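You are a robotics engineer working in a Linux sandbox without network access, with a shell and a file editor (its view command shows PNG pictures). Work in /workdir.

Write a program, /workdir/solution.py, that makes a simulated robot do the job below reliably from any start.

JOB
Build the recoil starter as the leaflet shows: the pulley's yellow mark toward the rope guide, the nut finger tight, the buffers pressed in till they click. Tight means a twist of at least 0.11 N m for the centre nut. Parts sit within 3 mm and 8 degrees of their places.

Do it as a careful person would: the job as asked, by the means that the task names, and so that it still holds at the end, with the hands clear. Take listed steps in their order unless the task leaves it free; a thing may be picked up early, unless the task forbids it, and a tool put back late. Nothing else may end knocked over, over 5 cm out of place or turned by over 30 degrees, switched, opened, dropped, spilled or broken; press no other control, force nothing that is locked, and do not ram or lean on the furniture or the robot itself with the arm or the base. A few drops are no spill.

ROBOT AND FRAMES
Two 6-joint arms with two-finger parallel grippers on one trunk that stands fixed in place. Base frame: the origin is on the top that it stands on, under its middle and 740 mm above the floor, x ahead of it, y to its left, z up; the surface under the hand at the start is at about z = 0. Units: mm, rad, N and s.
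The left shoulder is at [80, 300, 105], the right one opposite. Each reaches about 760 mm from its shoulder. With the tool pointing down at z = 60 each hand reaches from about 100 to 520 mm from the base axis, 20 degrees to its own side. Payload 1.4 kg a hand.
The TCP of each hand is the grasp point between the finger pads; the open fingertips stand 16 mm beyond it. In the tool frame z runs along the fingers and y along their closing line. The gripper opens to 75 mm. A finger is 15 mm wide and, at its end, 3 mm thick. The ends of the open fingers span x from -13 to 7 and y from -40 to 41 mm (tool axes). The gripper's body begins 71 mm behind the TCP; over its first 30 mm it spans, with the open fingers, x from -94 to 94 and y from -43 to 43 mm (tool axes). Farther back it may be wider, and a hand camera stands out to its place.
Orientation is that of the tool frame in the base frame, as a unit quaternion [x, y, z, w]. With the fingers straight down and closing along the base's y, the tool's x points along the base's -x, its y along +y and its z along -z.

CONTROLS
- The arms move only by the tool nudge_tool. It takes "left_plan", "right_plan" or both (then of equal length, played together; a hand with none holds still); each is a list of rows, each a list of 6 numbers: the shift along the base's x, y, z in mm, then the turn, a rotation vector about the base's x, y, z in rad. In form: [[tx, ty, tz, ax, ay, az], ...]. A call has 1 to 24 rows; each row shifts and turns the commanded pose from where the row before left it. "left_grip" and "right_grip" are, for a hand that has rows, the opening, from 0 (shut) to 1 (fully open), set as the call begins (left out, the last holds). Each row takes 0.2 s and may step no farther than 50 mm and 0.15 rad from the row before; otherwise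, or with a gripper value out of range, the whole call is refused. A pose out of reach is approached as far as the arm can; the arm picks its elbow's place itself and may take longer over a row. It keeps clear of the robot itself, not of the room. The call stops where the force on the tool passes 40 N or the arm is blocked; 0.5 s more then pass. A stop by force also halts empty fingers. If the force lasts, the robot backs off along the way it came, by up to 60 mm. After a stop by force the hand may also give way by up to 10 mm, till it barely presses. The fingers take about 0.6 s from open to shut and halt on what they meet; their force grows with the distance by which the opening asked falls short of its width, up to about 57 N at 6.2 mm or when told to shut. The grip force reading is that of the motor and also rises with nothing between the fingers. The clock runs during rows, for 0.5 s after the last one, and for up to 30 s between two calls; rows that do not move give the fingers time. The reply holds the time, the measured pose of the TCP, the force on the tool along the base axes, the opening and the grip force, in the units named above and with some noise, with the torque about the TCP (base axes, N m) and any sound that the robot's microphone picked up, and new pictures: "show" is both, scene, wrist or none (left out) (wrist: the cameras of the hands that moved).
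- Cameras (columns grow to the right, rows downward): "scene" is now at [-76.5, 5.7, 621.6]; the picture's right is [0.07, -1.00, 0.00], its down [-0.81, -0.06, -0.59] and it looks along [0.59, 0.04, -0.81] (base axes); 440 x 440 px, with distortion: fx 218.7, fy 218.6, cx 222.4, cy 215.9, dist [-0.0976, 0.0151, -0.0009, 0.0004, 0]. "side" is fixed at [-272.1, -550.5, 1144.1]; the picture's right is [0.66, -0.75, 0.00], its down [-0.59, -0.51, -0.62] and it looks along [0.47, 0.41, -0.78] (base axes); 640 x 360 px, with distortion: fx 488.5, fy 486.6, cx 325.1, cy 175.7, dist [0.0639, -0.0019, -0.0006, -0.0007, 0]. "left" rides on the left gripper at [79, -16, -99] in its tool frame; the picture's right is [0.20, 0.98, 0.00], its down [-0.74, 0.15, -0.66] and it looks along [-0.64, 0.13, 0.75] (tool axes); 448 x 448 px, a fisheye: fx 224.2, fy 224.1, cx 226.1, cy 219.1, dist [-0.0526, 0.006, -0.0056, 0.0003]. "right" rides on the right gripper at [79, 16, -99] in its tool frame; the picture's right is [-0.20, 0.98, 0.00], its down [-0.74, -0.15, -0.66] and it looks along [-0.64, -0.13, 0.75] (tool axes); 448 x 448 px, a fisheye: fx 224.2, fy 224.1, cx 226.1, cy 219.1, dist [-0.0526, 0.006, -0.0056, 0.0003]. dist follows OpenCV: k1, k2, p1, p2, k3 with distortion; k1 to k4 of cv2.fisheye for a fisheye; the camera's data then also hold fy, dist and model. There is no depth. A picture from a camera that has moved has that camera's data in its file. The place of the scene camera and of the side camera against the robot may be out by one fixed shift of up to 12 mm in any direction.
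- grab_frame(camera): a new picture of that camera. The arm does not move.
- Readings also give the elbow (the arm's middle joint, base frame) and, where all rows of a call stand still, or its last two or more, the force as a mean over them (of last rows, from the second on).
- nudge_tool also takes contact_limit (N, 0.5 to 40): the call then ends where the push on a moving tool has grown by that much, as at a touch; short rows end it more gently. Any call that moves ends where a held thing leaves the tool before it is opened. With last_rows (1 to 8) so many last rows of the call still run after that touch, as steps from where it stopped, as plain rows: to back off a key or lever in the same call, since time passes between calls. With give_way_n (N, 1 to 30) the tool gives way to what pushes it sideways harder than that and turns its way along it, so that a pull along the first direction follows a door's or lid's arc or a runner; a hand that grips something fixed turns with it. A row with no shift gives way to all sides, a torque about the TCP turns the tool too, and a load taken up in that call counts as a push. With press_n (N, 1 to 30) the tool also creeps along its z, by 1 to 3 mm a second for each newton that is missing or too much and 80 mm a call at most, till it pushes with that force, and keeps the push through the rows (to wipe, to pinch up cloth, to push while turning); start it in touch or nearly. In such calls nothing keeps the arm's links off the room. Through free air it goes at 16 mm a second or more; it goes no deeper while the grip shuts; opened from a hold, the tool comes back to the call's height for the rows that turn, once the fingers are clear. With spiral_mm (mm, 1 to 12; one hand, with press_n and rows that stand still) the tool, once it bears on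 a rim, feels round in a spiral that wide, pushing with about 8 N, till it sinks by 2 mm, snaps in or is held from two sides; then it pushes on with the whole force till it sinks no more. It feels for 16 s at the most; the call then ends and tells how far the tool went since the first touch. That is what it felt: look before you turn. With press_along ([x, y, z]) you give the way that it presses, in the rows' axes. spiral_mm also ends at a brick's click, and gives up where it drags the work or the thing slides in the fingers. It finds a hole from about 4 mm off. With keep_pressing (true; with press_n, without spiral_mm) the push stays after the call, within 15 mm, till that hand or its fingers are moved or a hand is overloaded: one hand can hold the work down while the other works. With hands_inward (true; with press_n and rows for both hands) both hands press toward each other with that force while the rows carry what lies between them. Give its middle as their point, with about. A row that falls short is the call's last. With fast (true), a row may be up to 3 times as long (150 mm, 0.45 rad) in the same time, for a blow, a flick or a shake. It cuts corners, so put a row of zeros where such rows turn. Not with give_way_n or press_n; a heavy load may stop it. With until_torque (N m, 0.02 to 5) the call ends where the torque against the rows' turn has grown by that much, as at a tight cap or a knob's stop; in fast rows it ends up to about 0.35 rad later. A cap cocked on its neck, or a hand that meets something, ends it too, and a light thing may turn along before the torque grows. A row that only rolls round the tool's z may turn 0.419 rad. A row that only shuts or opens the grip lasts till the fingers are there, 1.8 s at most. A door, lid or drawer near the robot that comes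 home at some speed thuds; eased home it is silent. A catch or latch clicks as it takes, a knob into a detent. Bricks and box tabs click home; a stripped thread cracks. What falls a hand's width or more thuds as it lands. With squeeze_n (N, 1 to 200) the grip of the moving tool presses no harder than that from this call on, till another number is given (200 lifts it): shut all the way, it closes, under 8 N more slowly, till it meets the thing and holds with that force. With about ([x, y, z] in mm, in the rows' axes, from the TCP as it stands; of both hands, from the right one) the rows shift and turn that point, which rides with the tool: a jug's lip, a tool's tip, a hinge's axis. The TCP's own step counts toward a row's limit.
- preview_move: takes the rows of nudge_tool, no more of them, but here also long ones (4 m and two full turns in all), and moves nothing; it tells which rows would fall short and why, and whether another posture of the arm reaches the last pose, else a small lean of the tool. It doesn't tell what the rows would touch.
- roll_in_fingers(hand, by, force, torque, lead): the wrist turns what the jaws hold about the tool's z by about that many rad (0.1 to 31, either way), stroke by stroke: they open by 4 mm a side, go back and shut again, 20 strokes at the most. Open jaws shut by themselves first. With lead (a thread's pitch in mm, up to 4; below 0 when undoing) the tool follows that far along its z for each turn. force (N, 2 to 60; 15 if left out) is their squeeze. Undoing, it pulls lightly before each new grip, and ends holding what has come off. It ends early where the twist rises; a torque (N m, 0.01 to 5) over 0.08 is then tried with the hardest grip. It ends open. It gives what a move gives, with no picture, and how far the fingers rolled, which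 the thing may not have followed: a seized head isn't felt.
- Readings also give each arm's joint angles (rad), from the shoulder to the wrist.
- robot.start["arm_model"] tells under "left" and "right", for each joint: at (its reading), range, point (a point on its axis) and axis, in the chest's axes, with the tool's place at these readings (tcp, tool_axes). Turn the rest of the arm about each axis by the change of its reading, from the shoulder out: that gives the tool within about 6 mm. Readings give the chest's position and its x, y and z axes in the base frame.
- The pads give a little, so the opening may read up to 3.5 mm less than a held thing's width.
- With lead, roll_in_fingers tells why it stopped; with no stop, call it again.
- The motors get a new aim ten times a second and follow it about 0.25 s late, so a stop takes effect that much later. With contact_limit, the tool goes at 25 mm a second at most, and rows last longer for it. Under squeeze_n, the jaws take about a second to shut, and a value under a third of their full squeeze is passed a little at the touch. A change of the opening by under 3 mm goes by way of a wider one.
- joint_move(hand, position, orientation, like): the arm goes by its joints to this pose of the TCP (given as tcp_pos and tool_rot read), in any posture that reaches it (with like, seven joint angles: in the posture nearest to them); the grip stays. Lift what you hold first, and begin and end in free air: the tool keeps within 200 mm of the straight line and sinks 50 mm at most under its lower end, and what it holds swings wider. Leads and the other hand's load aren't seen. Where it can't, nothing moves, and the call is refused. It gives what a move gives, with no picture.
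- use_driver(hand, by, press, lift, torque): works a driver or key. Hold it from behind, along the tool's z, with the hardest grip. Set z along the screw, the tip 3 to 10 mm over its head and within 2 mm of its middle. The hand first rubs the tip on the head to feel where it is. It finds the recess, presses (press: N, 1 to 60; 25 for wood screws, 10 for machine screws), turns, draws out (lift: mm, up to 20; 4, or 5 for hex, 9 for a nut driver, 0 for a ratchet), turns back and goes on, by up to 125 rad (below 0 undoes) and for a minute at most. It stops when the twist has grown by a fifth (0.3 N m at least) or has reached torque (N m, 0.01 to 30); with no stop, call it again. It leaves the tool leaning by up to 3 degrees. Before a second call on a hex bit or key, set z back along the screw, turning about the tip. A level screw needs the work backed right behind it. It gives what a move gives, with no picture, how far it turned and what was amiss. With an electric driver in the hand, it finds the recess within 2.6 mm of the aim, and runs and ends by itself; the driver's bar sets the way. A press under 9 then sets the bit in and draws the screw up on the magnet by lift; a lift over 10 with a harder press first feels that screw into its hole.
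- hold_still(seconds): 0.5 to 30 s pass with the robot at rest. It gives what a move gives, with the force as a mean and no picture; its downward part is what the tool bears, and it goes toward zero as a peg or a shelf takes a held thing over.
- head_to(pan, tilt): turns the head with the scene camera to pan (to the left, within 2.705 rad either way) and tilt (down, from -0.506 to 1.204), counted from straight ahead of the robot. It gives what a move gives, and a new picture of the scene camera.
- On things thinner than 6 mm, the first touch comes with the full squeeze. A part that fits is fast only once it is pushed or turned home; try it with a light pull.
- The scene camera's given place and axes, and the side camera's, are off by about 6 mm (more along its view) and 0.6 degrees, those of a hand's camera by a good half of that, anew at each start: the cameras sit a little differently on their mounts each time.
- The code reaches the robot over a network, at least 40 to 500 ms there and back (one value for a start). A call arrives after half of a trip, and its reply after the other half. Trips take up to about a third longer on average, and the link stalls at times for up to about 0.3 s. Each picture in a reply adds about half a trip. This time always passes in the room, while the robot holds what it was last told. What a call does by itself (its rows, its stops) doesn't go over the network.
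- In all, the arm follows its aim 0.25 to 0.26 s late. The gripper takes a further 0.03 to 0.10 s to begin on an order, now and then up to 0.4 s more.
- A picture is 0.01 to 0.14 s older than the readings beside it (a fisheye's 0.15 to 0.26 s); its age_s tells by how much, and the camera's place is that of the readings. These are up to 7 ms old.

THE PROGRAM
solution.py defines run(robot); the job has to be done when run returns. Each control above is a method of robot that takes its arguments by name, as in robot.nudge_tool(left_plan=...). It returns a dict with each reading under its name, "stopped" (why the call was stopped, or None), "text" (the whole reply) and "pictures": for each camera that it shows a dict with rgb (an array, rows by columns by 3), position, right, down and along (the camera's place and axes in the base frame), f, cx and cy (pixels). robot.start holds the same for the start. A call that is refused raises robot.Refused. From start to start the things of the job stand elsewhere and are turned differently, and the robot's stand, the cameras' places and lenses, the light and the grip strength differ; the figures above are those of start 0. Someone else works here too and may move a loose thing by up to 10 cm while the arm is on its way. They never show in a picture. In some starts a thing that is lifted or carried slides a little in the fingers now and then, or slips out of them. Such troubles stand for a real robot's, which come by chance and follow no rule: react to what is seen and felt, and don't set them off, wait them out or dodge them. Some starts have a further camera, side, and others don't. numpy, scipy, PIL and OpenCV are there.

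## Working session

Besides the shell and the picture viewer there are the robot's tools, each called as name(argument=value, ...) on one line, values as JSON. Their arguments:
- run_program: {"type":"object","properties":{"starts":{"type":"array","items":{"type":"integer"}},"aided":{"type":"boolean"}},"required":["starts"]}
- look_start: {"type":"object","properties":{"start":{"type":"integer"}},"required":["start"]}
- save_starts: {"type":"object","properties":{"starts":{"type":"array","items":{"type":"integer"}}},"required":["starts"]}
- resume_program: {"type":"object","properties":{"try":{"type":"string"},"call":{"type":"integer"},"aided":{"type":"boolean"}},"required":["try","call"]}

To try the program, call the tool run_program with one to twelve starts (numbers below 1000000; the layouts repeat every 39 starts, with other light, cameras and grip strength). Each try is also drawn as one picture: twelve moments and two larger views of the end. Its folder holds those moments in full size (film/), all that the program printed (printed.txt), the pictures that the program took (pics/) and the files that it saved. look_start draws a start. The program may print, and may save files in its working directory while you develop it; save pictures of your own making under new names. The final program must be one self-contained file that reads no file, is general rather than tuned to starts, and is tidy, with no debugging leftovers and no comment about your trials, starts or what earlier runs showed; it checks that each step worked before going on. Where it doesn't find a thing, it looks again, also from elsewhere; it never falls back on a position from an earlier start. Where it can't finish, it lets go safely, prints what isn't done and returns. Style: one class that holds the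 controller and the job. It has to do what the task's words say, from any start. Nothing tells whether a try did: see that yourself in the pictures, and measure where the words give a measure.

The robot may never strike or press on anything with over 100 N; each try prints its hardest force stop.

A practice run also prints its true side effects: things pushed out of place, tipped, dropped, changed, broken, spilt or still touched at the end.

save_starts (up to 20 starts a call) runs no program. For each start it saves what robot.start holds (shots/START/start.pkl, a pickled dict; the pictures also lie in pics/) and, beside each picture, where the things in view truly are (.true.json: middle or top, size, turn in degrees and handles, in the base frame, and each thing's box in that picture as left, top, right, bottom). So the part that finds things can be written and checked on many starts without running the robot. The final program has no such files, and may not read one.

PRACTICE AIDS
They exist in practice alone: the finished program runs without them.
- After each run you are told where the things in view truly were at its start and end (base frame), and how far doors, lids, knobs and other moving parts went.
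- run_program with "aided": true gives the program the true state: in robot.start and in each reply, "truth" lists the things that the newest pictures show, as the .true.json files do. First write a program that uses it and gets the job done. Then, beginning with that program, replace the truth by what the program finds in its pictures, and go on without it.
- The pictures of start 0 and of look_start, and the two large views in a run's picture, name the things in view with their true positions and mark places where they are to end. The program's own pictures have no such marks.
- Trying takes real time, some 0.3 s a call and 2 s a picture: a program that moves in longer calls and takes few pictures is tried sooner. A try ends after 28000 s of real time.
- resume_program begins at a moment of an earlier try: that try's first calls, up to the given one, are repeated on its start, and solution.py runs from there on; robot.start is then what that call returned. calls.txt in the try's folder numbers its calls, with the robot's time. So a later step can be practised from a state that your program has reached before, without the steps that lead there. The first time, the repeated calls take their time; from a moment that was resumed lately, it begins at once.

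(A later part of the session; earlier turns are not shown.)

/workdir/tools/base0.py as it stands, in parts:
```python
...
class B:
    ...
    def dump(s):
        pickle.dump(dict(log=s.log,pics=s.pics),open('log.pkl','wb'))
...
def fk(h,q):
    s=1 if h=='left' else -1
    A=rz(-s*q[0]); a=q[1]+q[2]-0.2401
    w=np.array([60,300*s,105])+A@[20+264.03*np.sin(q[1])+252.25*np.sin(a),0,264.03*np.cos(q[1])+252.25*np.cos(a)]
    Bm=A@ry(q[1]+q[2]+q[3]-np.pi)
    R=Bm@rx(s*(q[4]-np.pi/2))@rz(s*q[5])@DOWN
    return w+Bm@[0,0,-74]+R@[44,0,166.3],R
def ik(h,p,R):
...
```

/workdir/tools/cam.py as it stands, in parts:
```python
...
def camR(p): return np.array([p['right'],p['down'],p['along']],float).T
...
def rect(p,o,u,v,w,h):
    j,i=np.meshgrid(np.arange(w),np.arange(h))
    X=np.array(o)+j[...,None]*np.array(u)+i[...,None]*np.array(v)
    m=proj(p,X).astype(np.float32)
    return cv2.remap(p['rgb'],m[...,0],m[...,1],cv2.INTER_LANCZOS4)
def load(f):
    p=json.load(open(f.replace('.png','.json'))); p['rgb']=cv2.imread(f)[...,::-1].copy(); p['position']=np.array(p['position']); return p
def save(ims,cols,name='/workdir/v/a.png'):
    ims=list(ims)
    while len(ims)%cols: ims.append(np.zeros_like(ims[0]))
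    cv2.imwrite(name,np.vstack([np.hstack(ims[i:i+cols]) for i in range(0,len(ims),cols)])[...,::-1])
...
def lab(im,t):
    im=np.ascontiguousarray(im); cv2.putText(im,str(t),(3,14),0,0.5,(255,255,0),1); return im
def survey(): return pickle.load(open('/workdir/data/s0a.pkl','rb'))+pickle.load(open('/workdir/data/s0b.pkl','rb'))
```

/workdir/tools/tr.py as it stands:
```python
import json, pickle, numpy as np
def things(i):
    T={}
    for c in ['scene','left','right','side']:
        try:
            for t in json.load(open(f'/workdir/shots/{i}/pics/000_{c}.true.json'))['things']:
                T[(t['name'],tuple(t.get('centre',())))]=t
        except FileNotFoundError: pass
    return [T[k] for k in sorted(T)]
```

View /workdir/v/a.png

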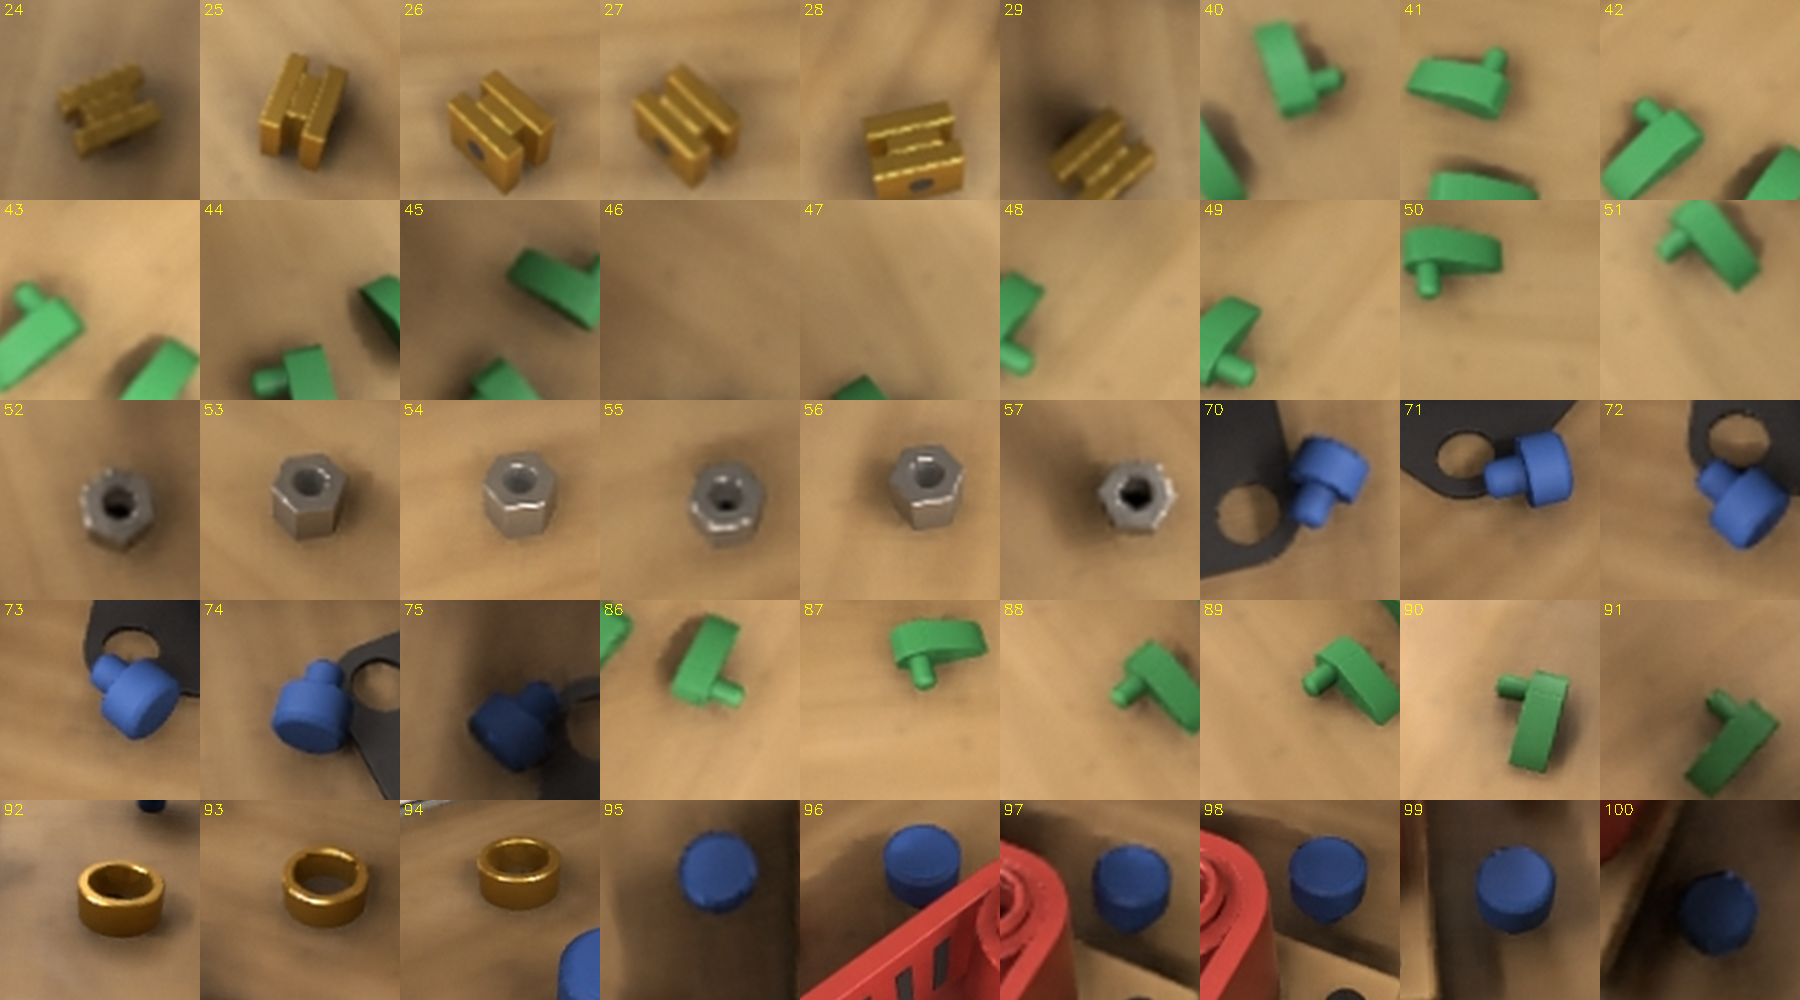

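View /workdir/v/b.png

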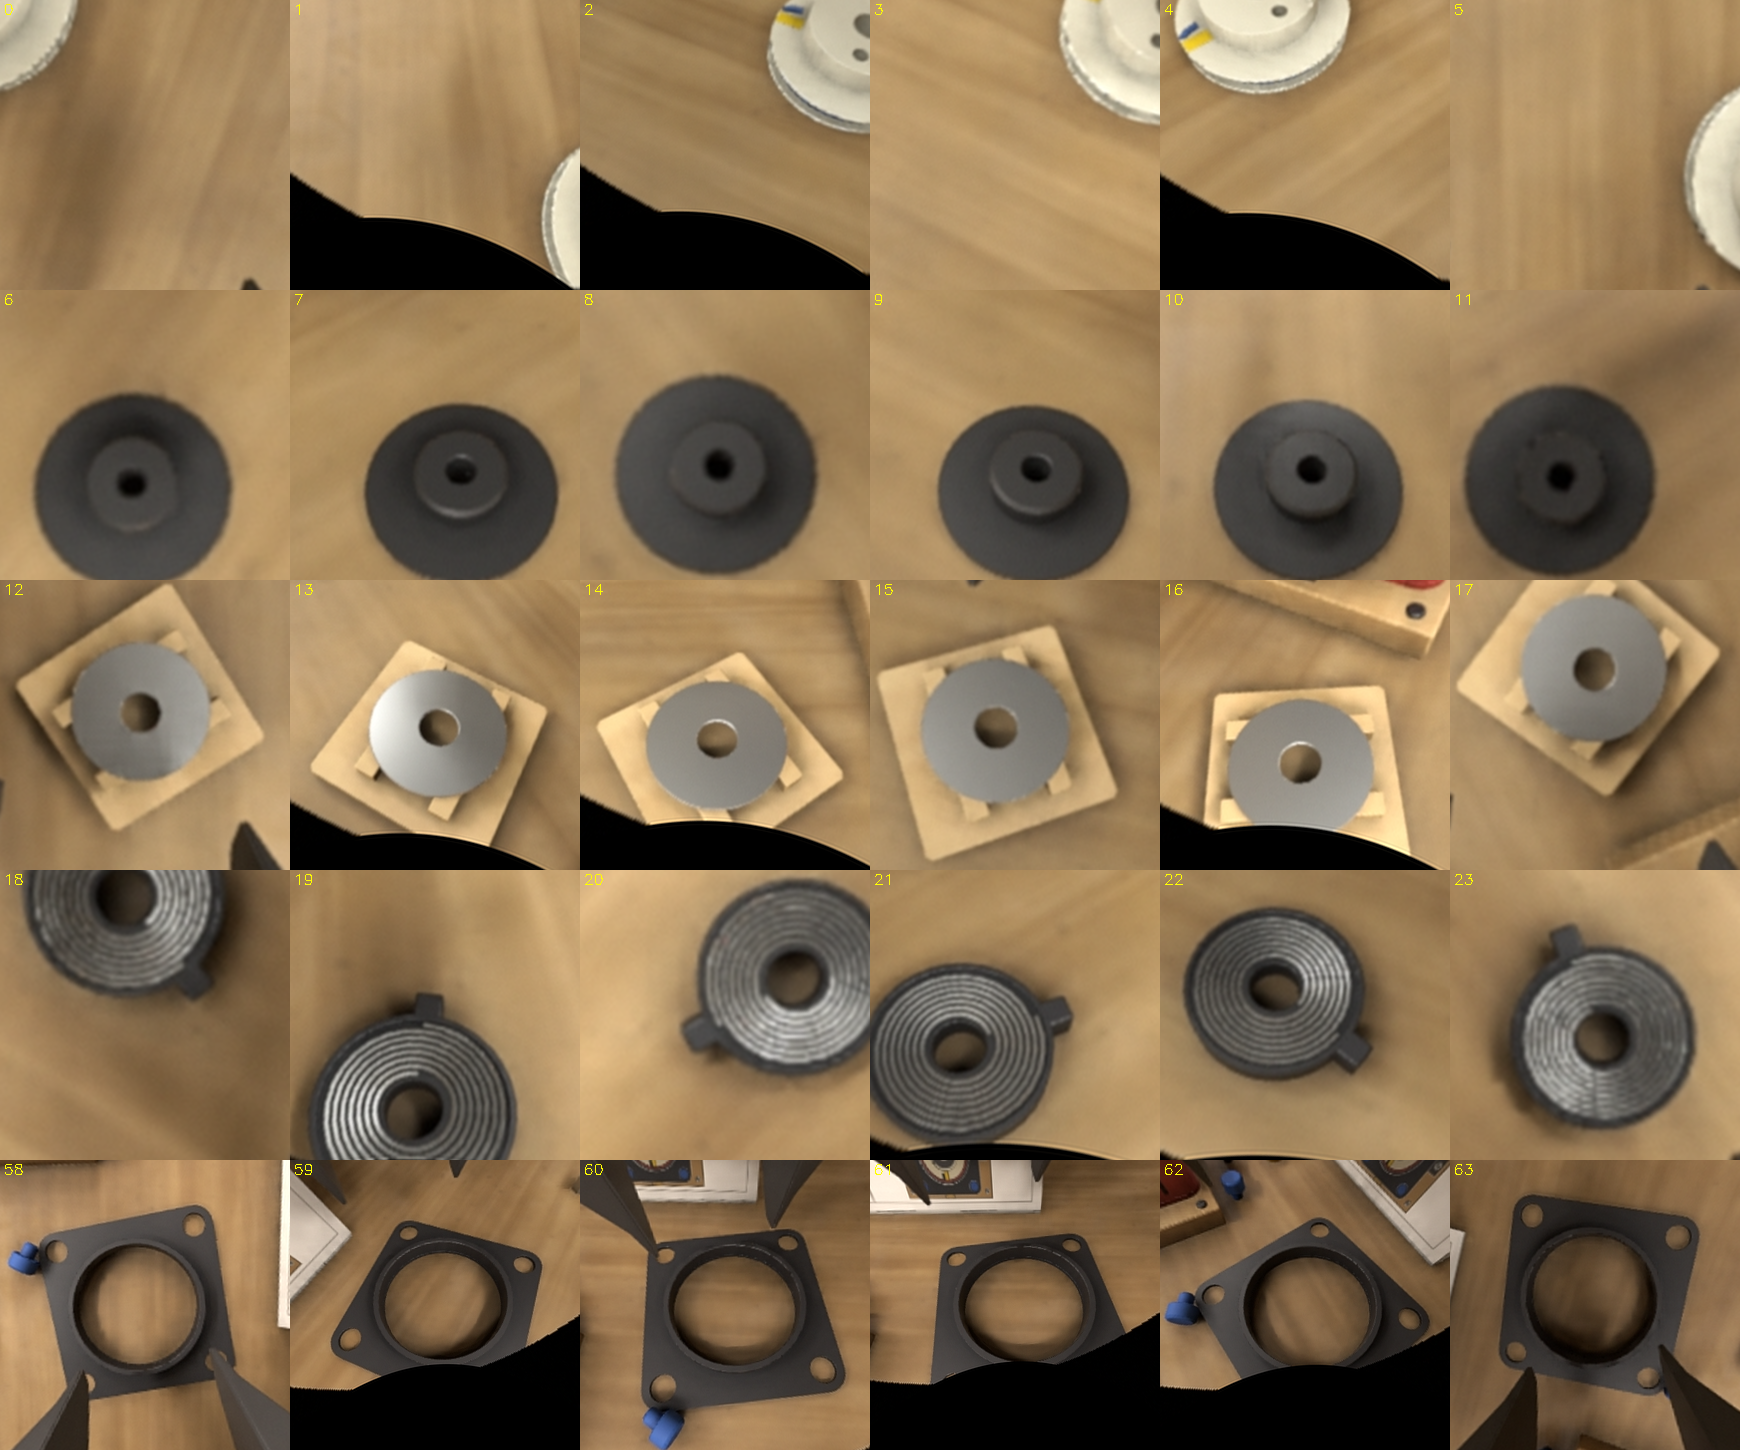

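```bash
cd /workdir
cat > tools/match.py <<'E'
import sys; sys.path.insert(0,'/workdir/tools')
from cam import *
P=survey()[:101]
def rays(p,uv):
    x=(uv[:,0]-p['cx'])/p['f']; y=(uv[:,1]-p['cy'])/p['fy']; td=np.hypot(x,y)+1e-12; t=td.copy(); k=p['dist']
    for i in range(12): t2=t*t; t=td/(1+t2*(k[0]+t2*(k[1]+t2*(k[2]+t2*k[3]))))
    return np.c_[x/td*np.sin(t),y/td*np.sin(t),np.cos(t)]
if __name__=='__main__':
    M={}
    for h in ('left','right'):
        m=np.percentile([p['rgb'].max(2) for p in P if p['cam']==h],70,axis=0)
        sat=np.percentile([p['rgb'].max(2)-p['rgb'].min(2) for p in P if p['cam']==h],70,axis=0)
        M[h]=cv2.erode(((sat>26)).astype(np.uint8),np.ones((11,11)))
    cv2.imwrite('/workdir/v/a.png',np.hstack(list(M.values()))*255)
    sift=cv2.SIFT_create(contrastThreshold=0.012,enable_precise_upscale=True)
    F=[]
    for p in P:
        g=cv2.cvtColor(p['rgb'],cv2.COLOR_RGB2GRAY)
        k,d=sift.detectAndCompute(g,M[p['cam']]); uv=np.array([a.pt for a in k]); F.append((uv,np.sqrt(d/d.sum(1,keepdims=True)).astype(np.float32),rays(p,uv)))
    bf=cv2.BFMatcher(); out=[]
    for i in range(len(P)):
        for j in range(i):
            m=[(a.queryIdx,a.trainIdx) for a,b in bf.knnMatch(F[i][1],F[j][1],k=2) if a.distance<0.72*b.distance]
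            if len(m)<12: continue
            m=np.array(m); out.append((i,j,F[i][2][m[:,0]],F[j][2][m[:,1]],m))
    print(len(out),sum(len(o[2]) for o in out))
    pickle.dump((out,[f[2] for f in F]),open('/workdir/data/m0.pkl','wb'))
E
time python3 tools/match.py
cat > tools/ba1.py <<'E'
import sys; sys.path.insert(0,'/workdir/tools')
from match import *
from base0 import *
from scipy.optimize import least_squares
# blob observations
W={'b':np.array([[443,36,14.],[508,82,14],[433,-21,14],[359,-116,9]]),'g':np.array([[208,5,4.],[173,-7,4]])}
Q=[np.delete(p['r'][p['cam']+'_joint angles'],2) for p in P]
mount={}
for h in ('left','right'):
    a=[];b=[]
    for p in P:
        if p['cam']==h:
            R=Rot.from_quat(p['r'][h+'_tool_rot']).as_matrix(); a.append((p['position']-p['r'][h+'_tcp_pos'])@R); b.append(R.T@camR(p))
    mount[h]=np.median(a,0),Rot.from_matrix(b).mean().as_matrix()
    if __name__=='__main__': print(h,mount[h][0],np.std(a,0),Rot.from_matrix(mount[h][1]).as_rotvec().round(5).tolist())
def campose(i,x):
    h=P[i]['cam']; p,R=fk(h,Q[i]+x[:6])
    return p+R@(mount[h][0]+x[6:9])+x[12:15],R@Rot.from_rotvec(x[9:12]).as_matrix()@mount[h][1]
obs=[]
for i,p in enumerate(P):
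    r,g,b=p['rgb'].astype(float).transpose(2,0,1)
    for k,m in (('b',(b>1.4*r+8)&(b>1.2*g)),('g',(g>1.25*r+5)&(g>1.3*b))):
        n,l,st,c=cv2.connectedComponentsWithStats(m.astype(np.uint8))
        for j in range(1,n):
            if st[j,4]>60: obs.append((i,k,rays(p,c[j:j+1])[0],st[j,4]))
X={}
for h in ('left','right'):
    O=[o for o in obs if P[o[0]]['cam']==h and not 76<=o[0]<=79]
    def res(x):
        out=[]
        C={i:campose(i,x) for i in set(o[0] for o in O)}
        for i,k,d,a in O:
            c,R=C[i]; v=(W[k]-c)@R; v/=np.linalg.norm(v,axis=1)[:,None]; e=v-d; out.append(e[np.argmin((e*e).sum(1))]*224)
        return np.r_[np.ravel(out),x/np.r_[[0.05]*6,[3]*3,[0.006]*3,[3]*3]]
    x=np.zeros(15)
    for f in (10,2): x=least_squares(res,x,loss='cauchy',f_scale=f,x_scale=np.r_[[0.01]*6,[3]*3,[0.01]*3,[3]*3]).x
    e=np.linalg.norm(res(x)[:-15].reshape(-1,3),axis=1)
    X[h]=x
    if __name__=='__main__': print(h,len(O),np.degrees(x[:6]),x[6:9],np.degrees(x[9:12]),x[12:],np.percentile(e,[25,50,75]))
pickle.dump((X,mount),open('/workdir/data/x0.pkl','wb'))
E
time python3 tools/ba1.py
```

```text
2340 64836
left [ 78.53 -16.35 -99.32] [0.51 0.63 0.25] [-0.59983, -0.48817, 1.30321]
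right [ 79.22  16.05 -99.65] [0.45 0.73 0.19] [-0.51469, -0.63268, 1.68905]
left 120 [ 0.01  0.84 -0.37 -3.62 -1.78 -1.6 ] [-3.1   2.87 -0.04] [-0.26 -0.43 -0.03] [-13.61   3.47   1.42] [1.44 2.52 4.13]
right 109 [-0.17  0.72 -1.04 -1.31 -1.47  0.23] [ 5.09  2.46 -8.62] [-0.55 -0.46 -0.05] [-7.4  -4.25 -3.08] [1.21 1.99 3.22]
real	0m29.829s
user	0m49.911s
sys	0m1.135s

real	0m2.287s
user	0m2.329s
sys	0m0.130s
```

```bash
cd /workdir; cat > tools/ba2.py <<'E'
import sys; sys.path.insert(0,'/workdir/tools')
from ba1 import *
import scipy.sparse as sp
from scipy.sparse.csgraph import connected_components
M,RY=pickle.load(open('/workdir/data/m0.pkl','rb'))
C=[campose(i,X[P[i]['cam']]) for i in range(len(P))]
off=np.r_[0,np.cumsum([len(r) for r in RY])]
E=[]
for i,j,a,b,m in M:
    a=a@C[i][1].T;b=b@C[j][1].T;t=C[j][0]-C[i][0]
    ab=(a*b).sum(1); den=1-ab**2+1e-9; s=(a@t-ab*(b@t))/den; u=(ab*(a@t)-b@t)/den
    gap=np.linalg.norm(s[:,None]*a-u[:,None]*b-t,axis=1)
    ok=(s>30)&(u>30)&(gap<3+0.012*np.minimum(s,u))&(s<700)&(C[i][0][2]+s*a[:,2]>-15)
    if ok.sum()<10: continue
    Em,inl=cv2.findEssentialMat((lambda r:r[:,:2]/r[:,2:])(RY[i][m[ok,0]]),(lambda r:r[:,:2]/r[:,2:])(RY[j][m[ok,1]]),np.eye(3),cv2.RANSAC,0.999,1.5/224)
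    if inl is None: continue
    mm=m[ok][inl[:,0]>0]; E.append(mm+[off[i],off[j]])
E=np.vstack(E); n,lb=connected_components(sp.coo_matrix((np.ones(len(E)),E.T),shape=(off[-1],)*2),directed=False)
ci=np.repeat(np.arange(len(P)),np.diff(off)); D=np.vstack(RY)
cnt=np.bincount(lb); keep=(cnt[lb]>=3)&(cnt[lb]<60)
ci,D,lb=ci[keep],D[keep],np.unique(lb[keep],return_inverse=True)[1]; n=lb.max()+1
cp=np.array([c[0] for c in C]); cR=np.array([c[1] for c in C]); cp0,cR0=cp.copy(),cR.copy()
w=np.ones(len(ci))
for it in range(5):
    d=np.einsum('nij,nj->ni',cR[ci],D); A=(np.eye(3)-d[:,:,None]*d[:,None,:])*w[:,None,None]
    AA=np.zeros((n,3,3)); bb=np.zeros((n,3)); np.add.at(AA,lb,A); np.add.at(bb,lb,np.einsum('nij,nj->ni',A,cp[ci]))
    Xp=np.linalg.solve(AA+1e-9*np.eye(3),bb[...,None])[...,0]
    v=Xp[lb]-cp[ci]; e=np.linalg.norm(v/np.linalg.norm(v,axis=1)[:,None]-d,axis=1)*224; w=1/(1+(e/3)**2)
print(n,len(ci),np.percentile(e,[25,50,75,90]))
def skew(v): return np.cross(np.eye(3)[None],v[:,None,:])
N=len(P)
for it in range(25):
    v=Xp[lb]-cp[ci]; L=np.linalg.norm(v,axis=1); u=v/L[:,None]; d=np.einsum('nij,nj->ni',cR[ci],D)
    r=(u-d)*224; e=np.linalg.norm(r,axis=1); w=np.sqrt(1/(1+(e/max(0.5,3-it*0.3))**2))/0.4*(e<12)
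    Jp=(np.eye(3)-u[:,:,None]*u[:,None,:])/L[:,None,None]*224*w[:,None,None]
    Jc=np.concatenate([-Jp,skew(d)*224*w[:,None,None]],2); r=r*w[:,None]
    m=len(ci); Jcs=sp.bsr_matrix((Jc,ci,np.arange(m+1)),shape=(3*m,6*N)).tocsr(); Jps=sp.bsr_matrix((Jp,lb,np.arange(m+1)),shape=(3*m,3*n)).tocsr()
    V=np.zeros((n,3,3)); np.add.at(V,lb,np.einsum('nki,nkj->nij',Jp,Jp)); Vi=sp.bsr_matrix((np.linalg.inv(V+1e-3*np.eye(3)),np.arange(n),np.arange(n+1))).tocsr()
    Wm=Jcs.T@Jps; pw=np.tile([1/5**2]*3+[1/0.02**2]*3,N); r0=np.c_[cp-cp0,Rot.from_matrix(cR@cR0.transpose(0,2,1)).as_rotvec()].ravel()
    S=(Jcs.T@Jcs-Wm@Vi@Wm.T).toarray()+np.diag(pw); gp=Jps.T@r.ravel(); g=Jcs.T@r.ravel()+pw*r0-Wm@(Vi@gp)
    dc=-np.linalg.solve(S,g); Xp-=(Vi@(gp+Wm.T@dc)).reshape(-1,3); dc=dc.reshape(-1,6); cp+=dc[:,:3]; cR=Rot.from_rotvec(dc[:,3:]).as_matrix()@cR
print(np.percentile(e,[25,50,75,90])); print(np.bincount(ci[e<1]))
cov=np.linalg.inv(S); print(np.sqrt(np.diag(cov)).reshape(-1,6)[::10,:3].T)
pickle.dump((cp,cR,S-np.diag(pw),Xp,ci,lb,D,e),open('/workdir/data/ba0.pkl','wb'))
for i in range(0,N,2):
    h=P[i]['cam']; R=cR[i]@mount[h][1].T; p=cp[i]-R@mount[h][0]; p0,R0=fk(h,Q[i])
    print(i,Q[i],p-p0,np.degrees(Rot.from_matrix(R@R0.T).as_rotvec()))
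E
time python3 tools/ba2.py
```

```text
2250 13950 [0.64 1.07 1.67 2.72]
[0.15 0.28 0.6  1.52]
[  8  18 117  99 137 190 157 117  49  94   9   2  34 157 170  82 173  63  22  77 152 216 111  79  61 126 150 131 185 152  59  86  91 233 278 298 192 233 145 145 135 194 233 172  61  34  28  39  94
 190 198 122  90  41 109 102  39  21  22  64 141 120 131 111  27 132 111 102  70  33  38 139 114 127 187  71  32  67 100 167 154 210 165 248 279 193 139 124 127 135  21  30  44 175 109  87 167 165
 200 122  88]
[[0.97 0.83 0.56 0.54 0.52 0.58 0.49 0.54 0.44 0.66 0.57]
 [0.94 0.95 0.56 0.47 0.52 0.54 0.52 0.51 0.44 0.59 0.49]
 [1.04 1.07 0.59 0.49 0.53 0.6  0.52 0.48 0.47 0.87 0.49]]
0 [-0.39  0.34  1.74  1.1   1.32  1.36] [-3.78 10.63 -4.01] [ 1.45 -4.36 -2.16]
2 [-0.01  0.38  1.64  0.69  1.57  0.  ] [4.99 5.49 5.42] [-0.35 -3.45 -1.97]
4 [ 0.12  0.36  1.63  0.9   1.27 -0.87] [ 6.98 -3.53  3.59] [-1.37 -3.83 -1.73]
6 [ 0.29 -0.03  2.2   1.05  1.82 -1.25] [ 3.02 -9.47 -4.82] [-2.76 -2.59 -1.43]
8 [-0.18  0.41  1.68  1.31  1.57  0.  ] [ 4.88  6.23 -7.23] [-0.75 -4.4  -1.32]
10 [-0.33 -0.09  2.18  0.81  1.87  0.87] [-1.68 10.63  8.06] [-0.74 -2.95 -2.09]
12 [-0.08  0.04  2.13  1.05  1.32  1.25] [-2.06  4.4  -0.69] [-0.73 -4.16 -1.31]
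14 [ 0.4  -0.03  2.08  0.65  1.58  0.01] [ 4.37 -3.64  6.37] [-1.69 -3.   -1.99]
16 [ 0.55 -0.03  2.06  0.86  1.28 -0.86] [  2.63 -12.83   4.84] [-2.88 -2.98 -1.74]
18 [ 1.53 -0.12  2.28  1.08  1.81 -1.17] [-19.8  -18.83  -4.28] [-2.89  2.27 -1.34]
20 [0.98 0.32 1.79 1.29 1.57 0.  ] [ -3.49 -14.62  -8.44] [-4.17 -0.37 -1.19]
22 [ 0.8  -0.2   2.21  0.88  1.86  0.84] [-3.92 -7.94  3.51] [-2.66 -1.12 -1.92]
24 [0.07 0.49 1.55 1.13 1.31 1.48] [-3.94  2.54 -0.78] [-1.21 -3.84 -1.61]
26 [0.33 0.44 1.57 0.69 1.58 0.  ] [ 4.38 -0.81  4.24] [-1.35 -2.93 -1.93]
28 [ 0.39  0.47  1.45  1.    1.26 -0.95] [ 4.7  -9.04  2.56] [-2.27 -3.22 -1.63]
30 [ 0.93  0.33  1.62  1.19  1.57 -1.74] [ -8.69 -18.75  -1.43] [-3.59 -0.38 -1.6 ]
32 [ 0.85  0.43  1.46  1.04  1.29 -0.92] [ -3.5  -17.79   1.93] [-3.44 -1.68 -1.89]
34 [ 0.75  0.71  1.03  1.4   1.57 -0.  ] [  0.98 -11.64  -5.15] [-3.31 -1.4  -1.7 ]
36 [0.67 0.67 1.1  1.36 1.58 0.44] [ 0.61 -7.36 -4.25] [-2.96 -1.74 -1.78]
38 [0.45 0.63 1.27 1.4  1.26 1.07] [-1.8  -2.13 -4.54] [-2.85 -3.04 -1.36]
40 [0.8  0.26 1.81 1.11 1.31 1.43] [-4.91 -4.9  -0.68] [-3.51 -1.67 -1.31]
42 [1.11 0.2  1.83 0.67 1.58 0.01] [ -4.13 -14.93   3.65] [-3.01 -0.88 -1.91]
44 [ 1.18  0.24  1.81  0.86  1.26 -0.94] [-10.19 -19.89   3.03] [-3.95 -0.35 -1.81]
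46 [ 1.53  0.25  1.87  1.05  1.84 -1.43] [-19.44 -18.    -5.46] [-2.6   2.21 -1.4 ]
48 [1.23 0.56 1.39 1.28 1.57 0.  ] [ -7.9  -17.13  -6.77] [-3.68  0.64 -1.6 ]
50 [1.15 0.22 1.78 0.92 1.89 0.94] [ -7.78 -10.67   0.71] [-2.63  0.07 -2.01]
52 [ 0.24  0.24  1.89  1.04  1.83 -1.43] [-4.23 -2.57  4.6 ] [ 2.13 -1.18 -0.58]
54 [-0.07  0.16  1.93  0.61  1.57 -0.  ] [-4.47  3.44  5.38] [ 1.43 -1.94  0.34]
56 [-0.13  0.2   1.87  0.85  1.89  0.95] [3.42 6.31 4.97] [ 1.15 -1.96  0.06]
58 [0.07 0.55 1.46 1.16 1.31 1.44] [ 5.67 -0.34  7.16] [ 1.23 -1.73 -0.5 ]
60 [0.37 0.83 0.93 1.3  1.57 0.  ] [-4.86  3.19  3.14] [ 1.99 -1.08 -0.43]
62 [ 0.46  0.58  1.28  1.05  1.26 -0.92] [-4.93 -4.22  4.47] [ 1.91 -0.63 -0.03]
64 [ 0.94 -0.12  2.28  1.09  1.82 -1.16] [-7.42  0.71  5.95] [ 2.47  0.48 -0.63]
66 [ 0.37 -0.2   2.29  0.62  1.57  0.  ] [-8.47  3.98  7.44] [ 2.04 -1.27  0.45]
68 [ 0.19 -0.21  2.27  0.82  1.85  0.83] [-1.23  7.22  6.48] [ 1.88 -1.71  0.28]
70 [0.26 0.34 1.77 1.06 1.31 1.45] [4.51 3.02 8.34] [ 1.47 -1.51 -0.56]
72 [0.55 0.65 1.26 1.32 1.57 0.  ] [-4.99  5.01  3.85] [ 2.23 -0.88 -0.43]
74 [ 0.61  0.3   1.68  0.93  1.26 -0.94] [-4.66 -4.41  5.63] [ 2.11 -0.38 -0.13]
76 [ 0.99  0.58  1.21  1.47  1.72 -1.7 ] [ 1.21 -2.97  5.01] [ 1.57  0.06 -1.11]
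78 [ 1.02  0.6   1.24  1.32  1.64 -0.92] [-6.7  -0.17  3.51] [ 2.15  0.63 -0.55]
80 [ 0.92  0.77  1.08  0.74  1.66 -0.04] [-12.34   1.96   2.37] [2.12 0.11 0.69]
82 [0.86 0.83 0.82 1.33 1.66 0.47] [-9.71  7.07  3.19] [2.16 0.05 0.03]
84 [0.78 0.77 0.94 1.42 1.66 1.27] [-4.44 10.91  4.35] [ 2.03 -0.42 -0.22]
86 [0.87 0.23 1.91 1.05 1.32 1.41] [-0.74  8.52  8.93] [ 2.12 -0.52 -0.72]
88 [ 1.2   0.49  1.49  1.24  1.58 -0.  ] [-11.33   4.97   3.76] [ 2.31  0.67 -0.59]
90 [ 1.27  0.17  1.89  0.84  1.26 -0.94] [-5.52 -2.23  6.09] [1.79 1.13 0.  ]
92 [ 0.56  0.93  0.87  0.9   0.85 -0.96] [-4.91 -7.65  0.77] [ 1.86 -0.34  0.61]
94 [0.71 0.94 0.84 0.92 2.29 0.95] [-7.14  8.91 -2.72] [ 1.88 -0.27  0.29]
96 [0.59 0.82 0.94 1.16 1.89 0.96] [-4.79  8.67  1.5 ] [ 2.01 -0.58 -0.11]
98 [0.64 0.75 1.1  0.85 1.57 0.  ] [-9.33  1.7   2.82] [ 2.02 -0.38  0.32]
100 [ 0.85  0.79  1.01  1.35  1.83 -1.53] [-4.25 -1.37  2.9 ] [ 2.23  0.39 -0.62]
real	0m5.467s
user	0m5.575s
sys	0m0.181s
```

```bash
cd /workdir; cat > tools/ba3.py <<'E'
import sys; sys.path.insert(0,'/workdir/tools')
from match import *
from base0 import *
from scipy.optimize import least_squares
X,mount=pickle.load(open('/workdir/data/x0.pkl','rb'))
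cp,cR,S,Xp,ci,lb,D,e=pickle.load(open('/workdir/data/ba0.pkl','rb'))
cnt=np.bincount(ci[e<1])
Q=np.array([np.delete(p['r'][p['cam']+'_joint angles'],2) for p in P])
log=pickle.load(open('/workdir/data/s0log.pkl','rb'))
tt=np.array([r['time_s'] for h,c,r in log])
DQ=[];EQ=[]
for p in P:
    k=np.flatnonzero(tt==p['r']['time_s'])[0]; h=p['cam']
    DQ.append(np.delete(np.subtract(log[k][2][h+'_joint angles'],log[k-2][2][h+'_joint angles']),2))
DQ=np.array(DQ)
def axes(h,q):
    out=[]
    p0,R0=fk(h,q)
    for j in range(6):
        p,R=fk(h,q+np.eye(6)[j]*1e-5); out.append(((p+R@[-30,0,-110])[2]-(p0+R0@[-30,0,-110])[2])/1e-5/300)
    return np.array(out)
G=np.array([axes(p['cam'],q) for p,q in zip(P,Q)])
feats={'off':lambda i:np.ones(6),'grav':lambda i:G[i],'back':lambda i:np.clip(DQ[i]/0.01,-1,1),'gsign':lambda i:np.tanh(G[i]*30),'gain':lambda i:Q[i]-Q.mean(0),'sq':lambda i:(Q[i]-Q.mean(0))**2}
for use in (['off'],['off','grav'],['off','grav','back'],['off','grav','gsign'],['off','grav','gain'],['off','grav','gain','back','gsign'],['off','grav','gain','back','gsign','sq']):
  for h in ('left','right'):
    I=[i for i in range(len(P)) if P[i]['cam']==h and cnt[i]>55 and not 76<=i<=79]
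    F=np.array([[feats[u](i) for u in use] for i in I])
    def res(x,raw=False):
        o=[]
        Rg=Rot.from_rotvec(x[9:12]).as_matrix(); Rm=Rot.from_rotvec(x[3:6]).as_matrix()@mount[h][1]
        for f,i in zip(F,I):
            p,R=fk(h,Q[i]+(f*x[13:].reshape(-1,6)).sum(0))
            o.append(np.r_[Rg@(p+R@(mount[h][0]+x[:3]))*(1+x[12])+x[6:9]-cp[i],np.degrees(cv2.Rodrigues(Rg@R@Rm@cR[i].T)[0][:,0])])
        o=np.array(o)
        if raw: return o
        return np.r_[(o*[1,1,1,3,3,3]).ravel(),0.3*x/sc]
    sc=np.r_[[3]*3,[0.006]*3,[20]*3,[0.01]*3,0.02,[0.05]*6,[0.02]*(6*len(use)-6)]
    x=least_squares(res,np.zeros(len(sc)),x_scale=sc,loss='soft_l1').x; o=res(x,True)
    print(use,h,o.std(0))
    if len(use) in(1,5): print('   ',x[:3],np.degrees(x[3:6]),x[6:9],np.degrees(x[9:12]),round(x[12],4)); print(np.degrees(x[13:].reshape(-1,6)))
E
time python3 tools/ba3.py
```

```text
['off'] left [0.5  0.53 0.48 0.15 0.15 0.11]
    [-3.59  3.16  1.41] [-0.07 -0.21 -0.04] [-15.71   1.87   2.43] [0.39 0.14 0.08] 0.0018
[[-0.3   0.53 -0.02 -3.97 -1.76 -1.96]]
['off'] right [0.56 0.61 0.58 0.14 0.18 0.13]
    [ 4.41  3.9  -7.51] [-0.19 -0.23 -0.08] [-7.29 -3.86  3.11] [ 0.02 -0.07 -0.04] 0.001
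[[-0.22  0.99 -0.01 -2.38 -1.38  0.23]]
['off', 'grav'] left [0.49 0.5  0.39 0.07 0.09 0.11]
['off', 'grav'] right [0.53 0.57 0.44 0.08 0.1  0.13]
['off', 'grav', 'back'] left [0.4  0.43 0.38 0.07 0.09 0.08]
['off', 'grav', 'back'] right [0.48 0.57 0.44 0.08 0.1  0.11]
['off', 'grav', 'gsign'] left [0.49 0.49 0.38 0.07 0.09 0.11]
['off', 'grav', 'gsign'] right [0.54 0.57 0.42 0.07 0.09 0.13]
['off', 'grav', 'gain'] left [0.47 0.45 0.38 0.07 0.09 0.11]
['off', 'grav', 'gain'] right [0.5  0.53 0.39 0.07 0.08 0.13]
['off', 'grav', 'gain', 'back', 'gsign'] left [0.38 0.4  0.37 0.06 0.08 0.08]
    [-3.64  3.2   2.39] [-0.07 -0.21 -0.04] [-15.44   1.31   2.19] [0.36 0.08 0.08] 0.0028
[[-0.31  0.5  -0.35 -3.3  -1.8  -1.97]
 [ 0.    0.17 -0.53 -1.98  0.05 -0.  ]
 [ 0.01  0.36 -0.04  0.36 -0.42  0.  ]
 [-0.32  0.01 -0.06  0.5   0.11 -0.1 ]
 [-0.   -0.08  0.06  0.01 -0.11 -0.14]]
['off', 'grav', 'gain', 'back', 'gsign'] right [0.45 0.53 0.38 0.07 0.08 0.11]
    [ 4.68  3.96 -6.29] [-0.23 -0.23 -0.09] [-6.94 -3.6   3.04] [ 0.11 -0.12 -0.04] 0.0006
[[-0.2   0.81 -0.36 -1.83 -1.28  0.23]
 [ 0.    0.02 -0.2  -2.99  0.33 -0.  ]
 [ 0.01  0.57  0.36  0.86 -0.29 -0.05]
 [-0.24 -0.01 -0.06  0.29 -0.12 -0.19]
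 [ 0.   -0.13  0.06 -0.04 -0.08 -0.09]]
['off', 'grav', 'gain', 'back', 'gsign', 'sq'] left [0.37 0.4  0.37 0.06 0.08 0.08]
['off', 'grav', 'gain', 'back', 'gsign', 'sq'] right [0.44 0.48 0.38 0.08 0.08 0.1 ]
real	0m12.525s
user	0m16.860s
sys	0m0.069s
```

```bash
cd /workdir; python3 - <<'E'
import sys; sys.path.insert(0,'/workdir/tools')
from cam import *
from base0 import *
P=survey()[:101]
for h in ('left','right'):
    A=[];b=[];dq=[]
    for p in P:
        if p['cam']==h:
            R=Rot.from_quat(p['r'][h+'_tool_rot']).as_matrix(); A.append(np.c_[R,np.eye(3)]); b.append(p['position']-p['r'][h+'_tcp_pos'])
            dq.append(ik(h,p['r'][h+'_tcp_pos'],R)[0]-np.delete(p['r'][h+'_joint angles'],2))
    A=np.vstack(A);b=np.ravel(b); x=np.linalg.lstsq(A,b,rcond=None)[0]; r=(A@x-b).reshape(-1,3); print(x,r.std(0),np.median(abs(r),0),np.std(dq,0)*1000,np.mean(dq,0)*1000)
ims=[]
for i in range(12):
    s=pickle.load(open(f'shots/{i}/start.pkl','rb'))
    for h in ('left','right'):
        p=s['pictures'][h]; R=Rot.from_quat(s[h+'_tool_rot']).as_matrix()
        if i<5: print(i,h,(p['position']-s[h+'_tcp_pos'])@R,Rot.from_matrix(R.T@camR(p)).as_rotvec()*100,p['f'],p['cx'],p['cy'],p['dist']*100)
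    if i<8: ims.append(s['pictures']['left']['rgb'][140:,20:420])
ims+=[p['rgb'][140:,20:420] for p in survey()[103:]]
save(ims,4)
E
```

```text
[ 79.   -16.43 -99.4    0.7   -0.49   0.04] [0.2  0.15 0.19] [0.13 0.09 0.11] [0.82 0.94 1.4  1.29 1.11 1.05] [ 0.05  0.06 -0.1  -0.03 -0.12  0.13]
[ 78.87  16.3  -99.22  -0.71  -0.61   0.36] [0.19 0.18 0.15] [0.14 0.12 0.09] [0.65 1.2  1.55 1.36 0.93 1.02] [-0.03 -0.32  0.28 -0.05 -0.25 -0.11]
0 left [ 78.2  -17.2  -99.35] [-60.02 -48.92 130.27] 224.2 226.1 219.1 [-5.26  0.6  -0.56  0.03]
0 right [ 79.43  15.6  -99.39] [-51.44 -63.38 168.87] 224.2 226.1 219.1 [-5.26  0.6  -0.56  0.03]
1 left [ 79.59 -16.3  -98.4 ] [-59.91 -48.75 130.33] 224.2 226.1 219.1 [-5.26  0.6  -0.56  0.03]
1 right [ 78.56  15.25 -99.68] [-51.39 -63.22 168.99] 224.2 226.1 219.1 [-5.26  0.6  -0.56  0.03]
2 left [ 78.1  -16.3  -99.23] [-59.83 -48.95 130.46] 224.2 226.1 219.1 [-5.26  0.6  -0.56  0.03]
2 right [ 78.79  15.36 -99.57] [-51.42 -63.28 168.99] 224.2 226.1 219.1 [-5.26  0.6  -0.56  0.03]
3 left [ 80.   -16.22 -99.36] [-59.79 -49.01 130.32] 224.2 226.1 219.1 [-5.26  0.6  -0.56  0.03]
3 right [  78.56   17.23 -100.24] [-51.09 -63.55 168.84] 224.2 226.1 219.1 [-5.26  0.6  -0.56  0.03]
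4 left [ 78.92 -15.4  -99.44] [-60.17 -48.53 130.42] 224.2 226.1 219.1 [-5.26  0.6  -0.56  0.03]
4 right [ 78.12  16.3  -99.54] [-51.65 -63.32 168.94] 224.2 226.1 219.1 [-5.26  0.6  -0.56  0.03]
```

View /workdir/v/a.png

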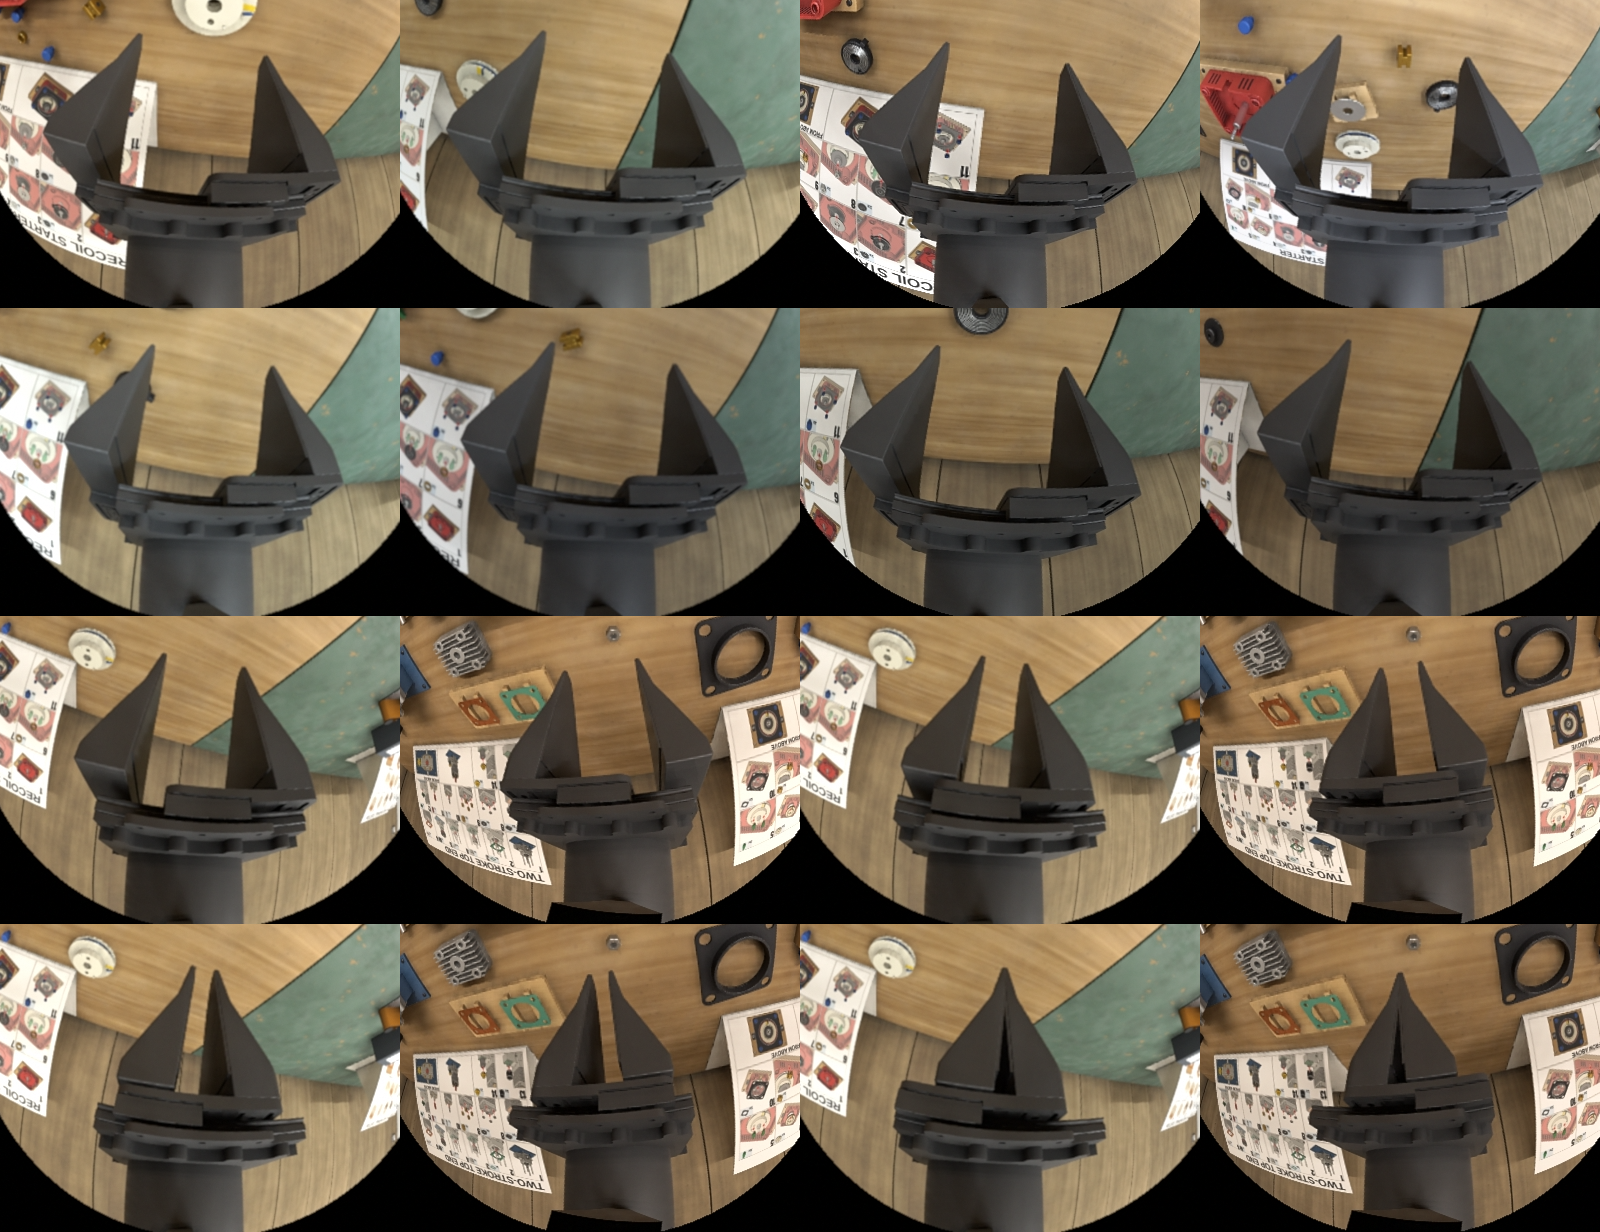

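```bash
cd /workdir
python3 - <<'E'
import sys; sys.path.insert(0,'/workdir/tools')
from cam import *
from tr import things
ims=[]
for i in range(39):
    s=pickle.load(open(f'shots/{i}/start.pkl','rb')); p=s['pictures']['scene']
    o=rect(p,[800,800,30],[0,-4,0],[-4,0,0],400,200).astype(float)
    m=(o[...,0]>1.9*o[...,1])&(o[...,0]>60)&(o[...,2]>0.6*o[...,1])
    n,l,st,c=cv2.connectedComponentsWithStats(cv2.morphologyEx(m.astype(np.uint8),cv2.MORPH_CLOSE,np.ones((3,3))))
    k=1+np.argmax(st[1:,4]); r=cv2.minAreaRect(np.argwhere(l==k).astype(np.float32))
    f=lambda n:[(t['centre'][:2],t['yaw']) for t in things(i) if t['name']==n]
    print(i,int(800-4*r[0][0]),int(800-4*r[0][1]),st[k,4],f('starter parts board'),f('starter leaflet'),f('base gasket'), [s[h+'_tcp_pos'] for h in ('left','right') if abs(s[h+'_tcp_pos'][0]-398)>20])
    if i in (12,16,18,21,26,27,3,28): ims.append(lab(s['pictures']['side']['rgb'][:,120:600] if s['pictures']['side']['rgb'].shape==(360,640,3) else cv2.resize(s['pictures']['side']['rgb'],(480,360)),i))
save(ims,4)
E
```

```text
0 350 44 1288 [([249.0, -227.0], -95.0)] [] [] []
1 358 -164 1300 [([275.0, -385.0], -90.0)] [([639.0, -150.0], -88.0)] [] []
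2 344 28 1221 [] [] [([450.0, -460.0], -90.0)] []
3 340 348 1322 [] [] [] [[158.3, 536.4, 121.7]]
4 336 -64 1195 [([275.0, -285.0], -90.0)] [] [] []
5 326 -76 1169 [([275.0, -285.0], -90.0)] [] [] []
6 306 -104 1294 [([225.0, -335.0], -90.0)] [([588.0, -92.0], -89.0)] [] []
7 346 -158 1313 [([229.0, -383.0], -83.0)] [([633.0, -119.0], -87.0)] [] []
8 342 46 1226 [] [] [([450.0, -460.0], -90.0)] []
9 332 -158 1260 [([275.0, -385.0], -90.0)] [([638.0, -160.0], -90.0)] [] []
10 282 148 1203 [] [] [([400.0, -360.0], -90.0)] []
11 336 150 1230 [] [] [([450.0, -360.0], -90.0)] []
12 304 38 1273 [] [] [([400.0, -460.0], -90.0)] []
13 298 40 1180 [([225.0, -185.0], -90.0)] [] [([400.0, -460.0], -90.0)] []
14 338 -46 1228 [([275.0, -285.0], -90.0)] [] [([450.0, -560.0], -90.0)] []
15 348 142 1261 [] [] [([450.0, -360.0], -90.0)] []
16 362 -81 1306 [([467.0, -290.0], -45.0)] [] [] [[305.3, 297.2, 129.8]]
17 286 -16 1184 [([225.0, -235.0], -90.0)] [] [] []
18 296 42 1207 [([225.0, -185.0], -90.0)] [] [([400.0, -460.0], -90.0)] []
19 350 30 1243 [] [] [([450.0, -460.0], -90.0)] []
20 292 86 1224 [] [] [([400.0, -410.0], -90.0)] []
21 338 4 1199 [([275.0, -235.0], -90.0)] [] [([450.0, -510.0], -90.0)] []
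22 348 142 1252 [] [] [([450.0, -360.0], -90.0)] []
23 344 -54 1175 [([275.0, -285.0], -90.0)] [] [([450.0, -560.0], -90.0)] []
24 344 -62 1229 [([275.0, -285.0], -90.0)] [] [] []
25 296 106 1307 [] [] [([400.0, -410.0], -90.0)] []
26 354 -66 1184 [([275.0, -285.0], -90.0)] [] [] []
27 340 92 1210 [] [] [([450.0, -410.0], -90.0)] []
28 340 -160 1312 [([275.0, -385.0], -90.0)] [([629.0, -99.0], -86.0)] [] []
29 338 -60 1177 [([275.0, -285.0], -90.0)] [] [([450.0, -560.0], -90.0)] []
30 340 42 1235 [] [] [([450.0, -460.0], -90.0)] []
31 288 52 1183 [([225.0, -185.0], -90.0)] [] [([400.0, -460.0], -90.0)] []
32 342 144 1222 [] [] [([450.0, -360.0], -90.0)] []
33 346 86 1237 [] [] [([450.0, -410.0], -90.0)] []
34 288 -116 1152 [([225.0, -335.0], -90.0)] [([597.0, -136.0], -90.0)] [] []
35 340 130 1272 [] [] [([450.0, -360.0], -90.0)] []
36 300 -72 1278 [([225.0, -285.0], -90.0)] [([584.0, -138.0], -94.0)] [] []
37 292 94 1257 [] [] [([400.0, -410.0], -90.0)] []
38 338 2 1227 [([275.0, -235.0], -90.0)] [] [] []
```

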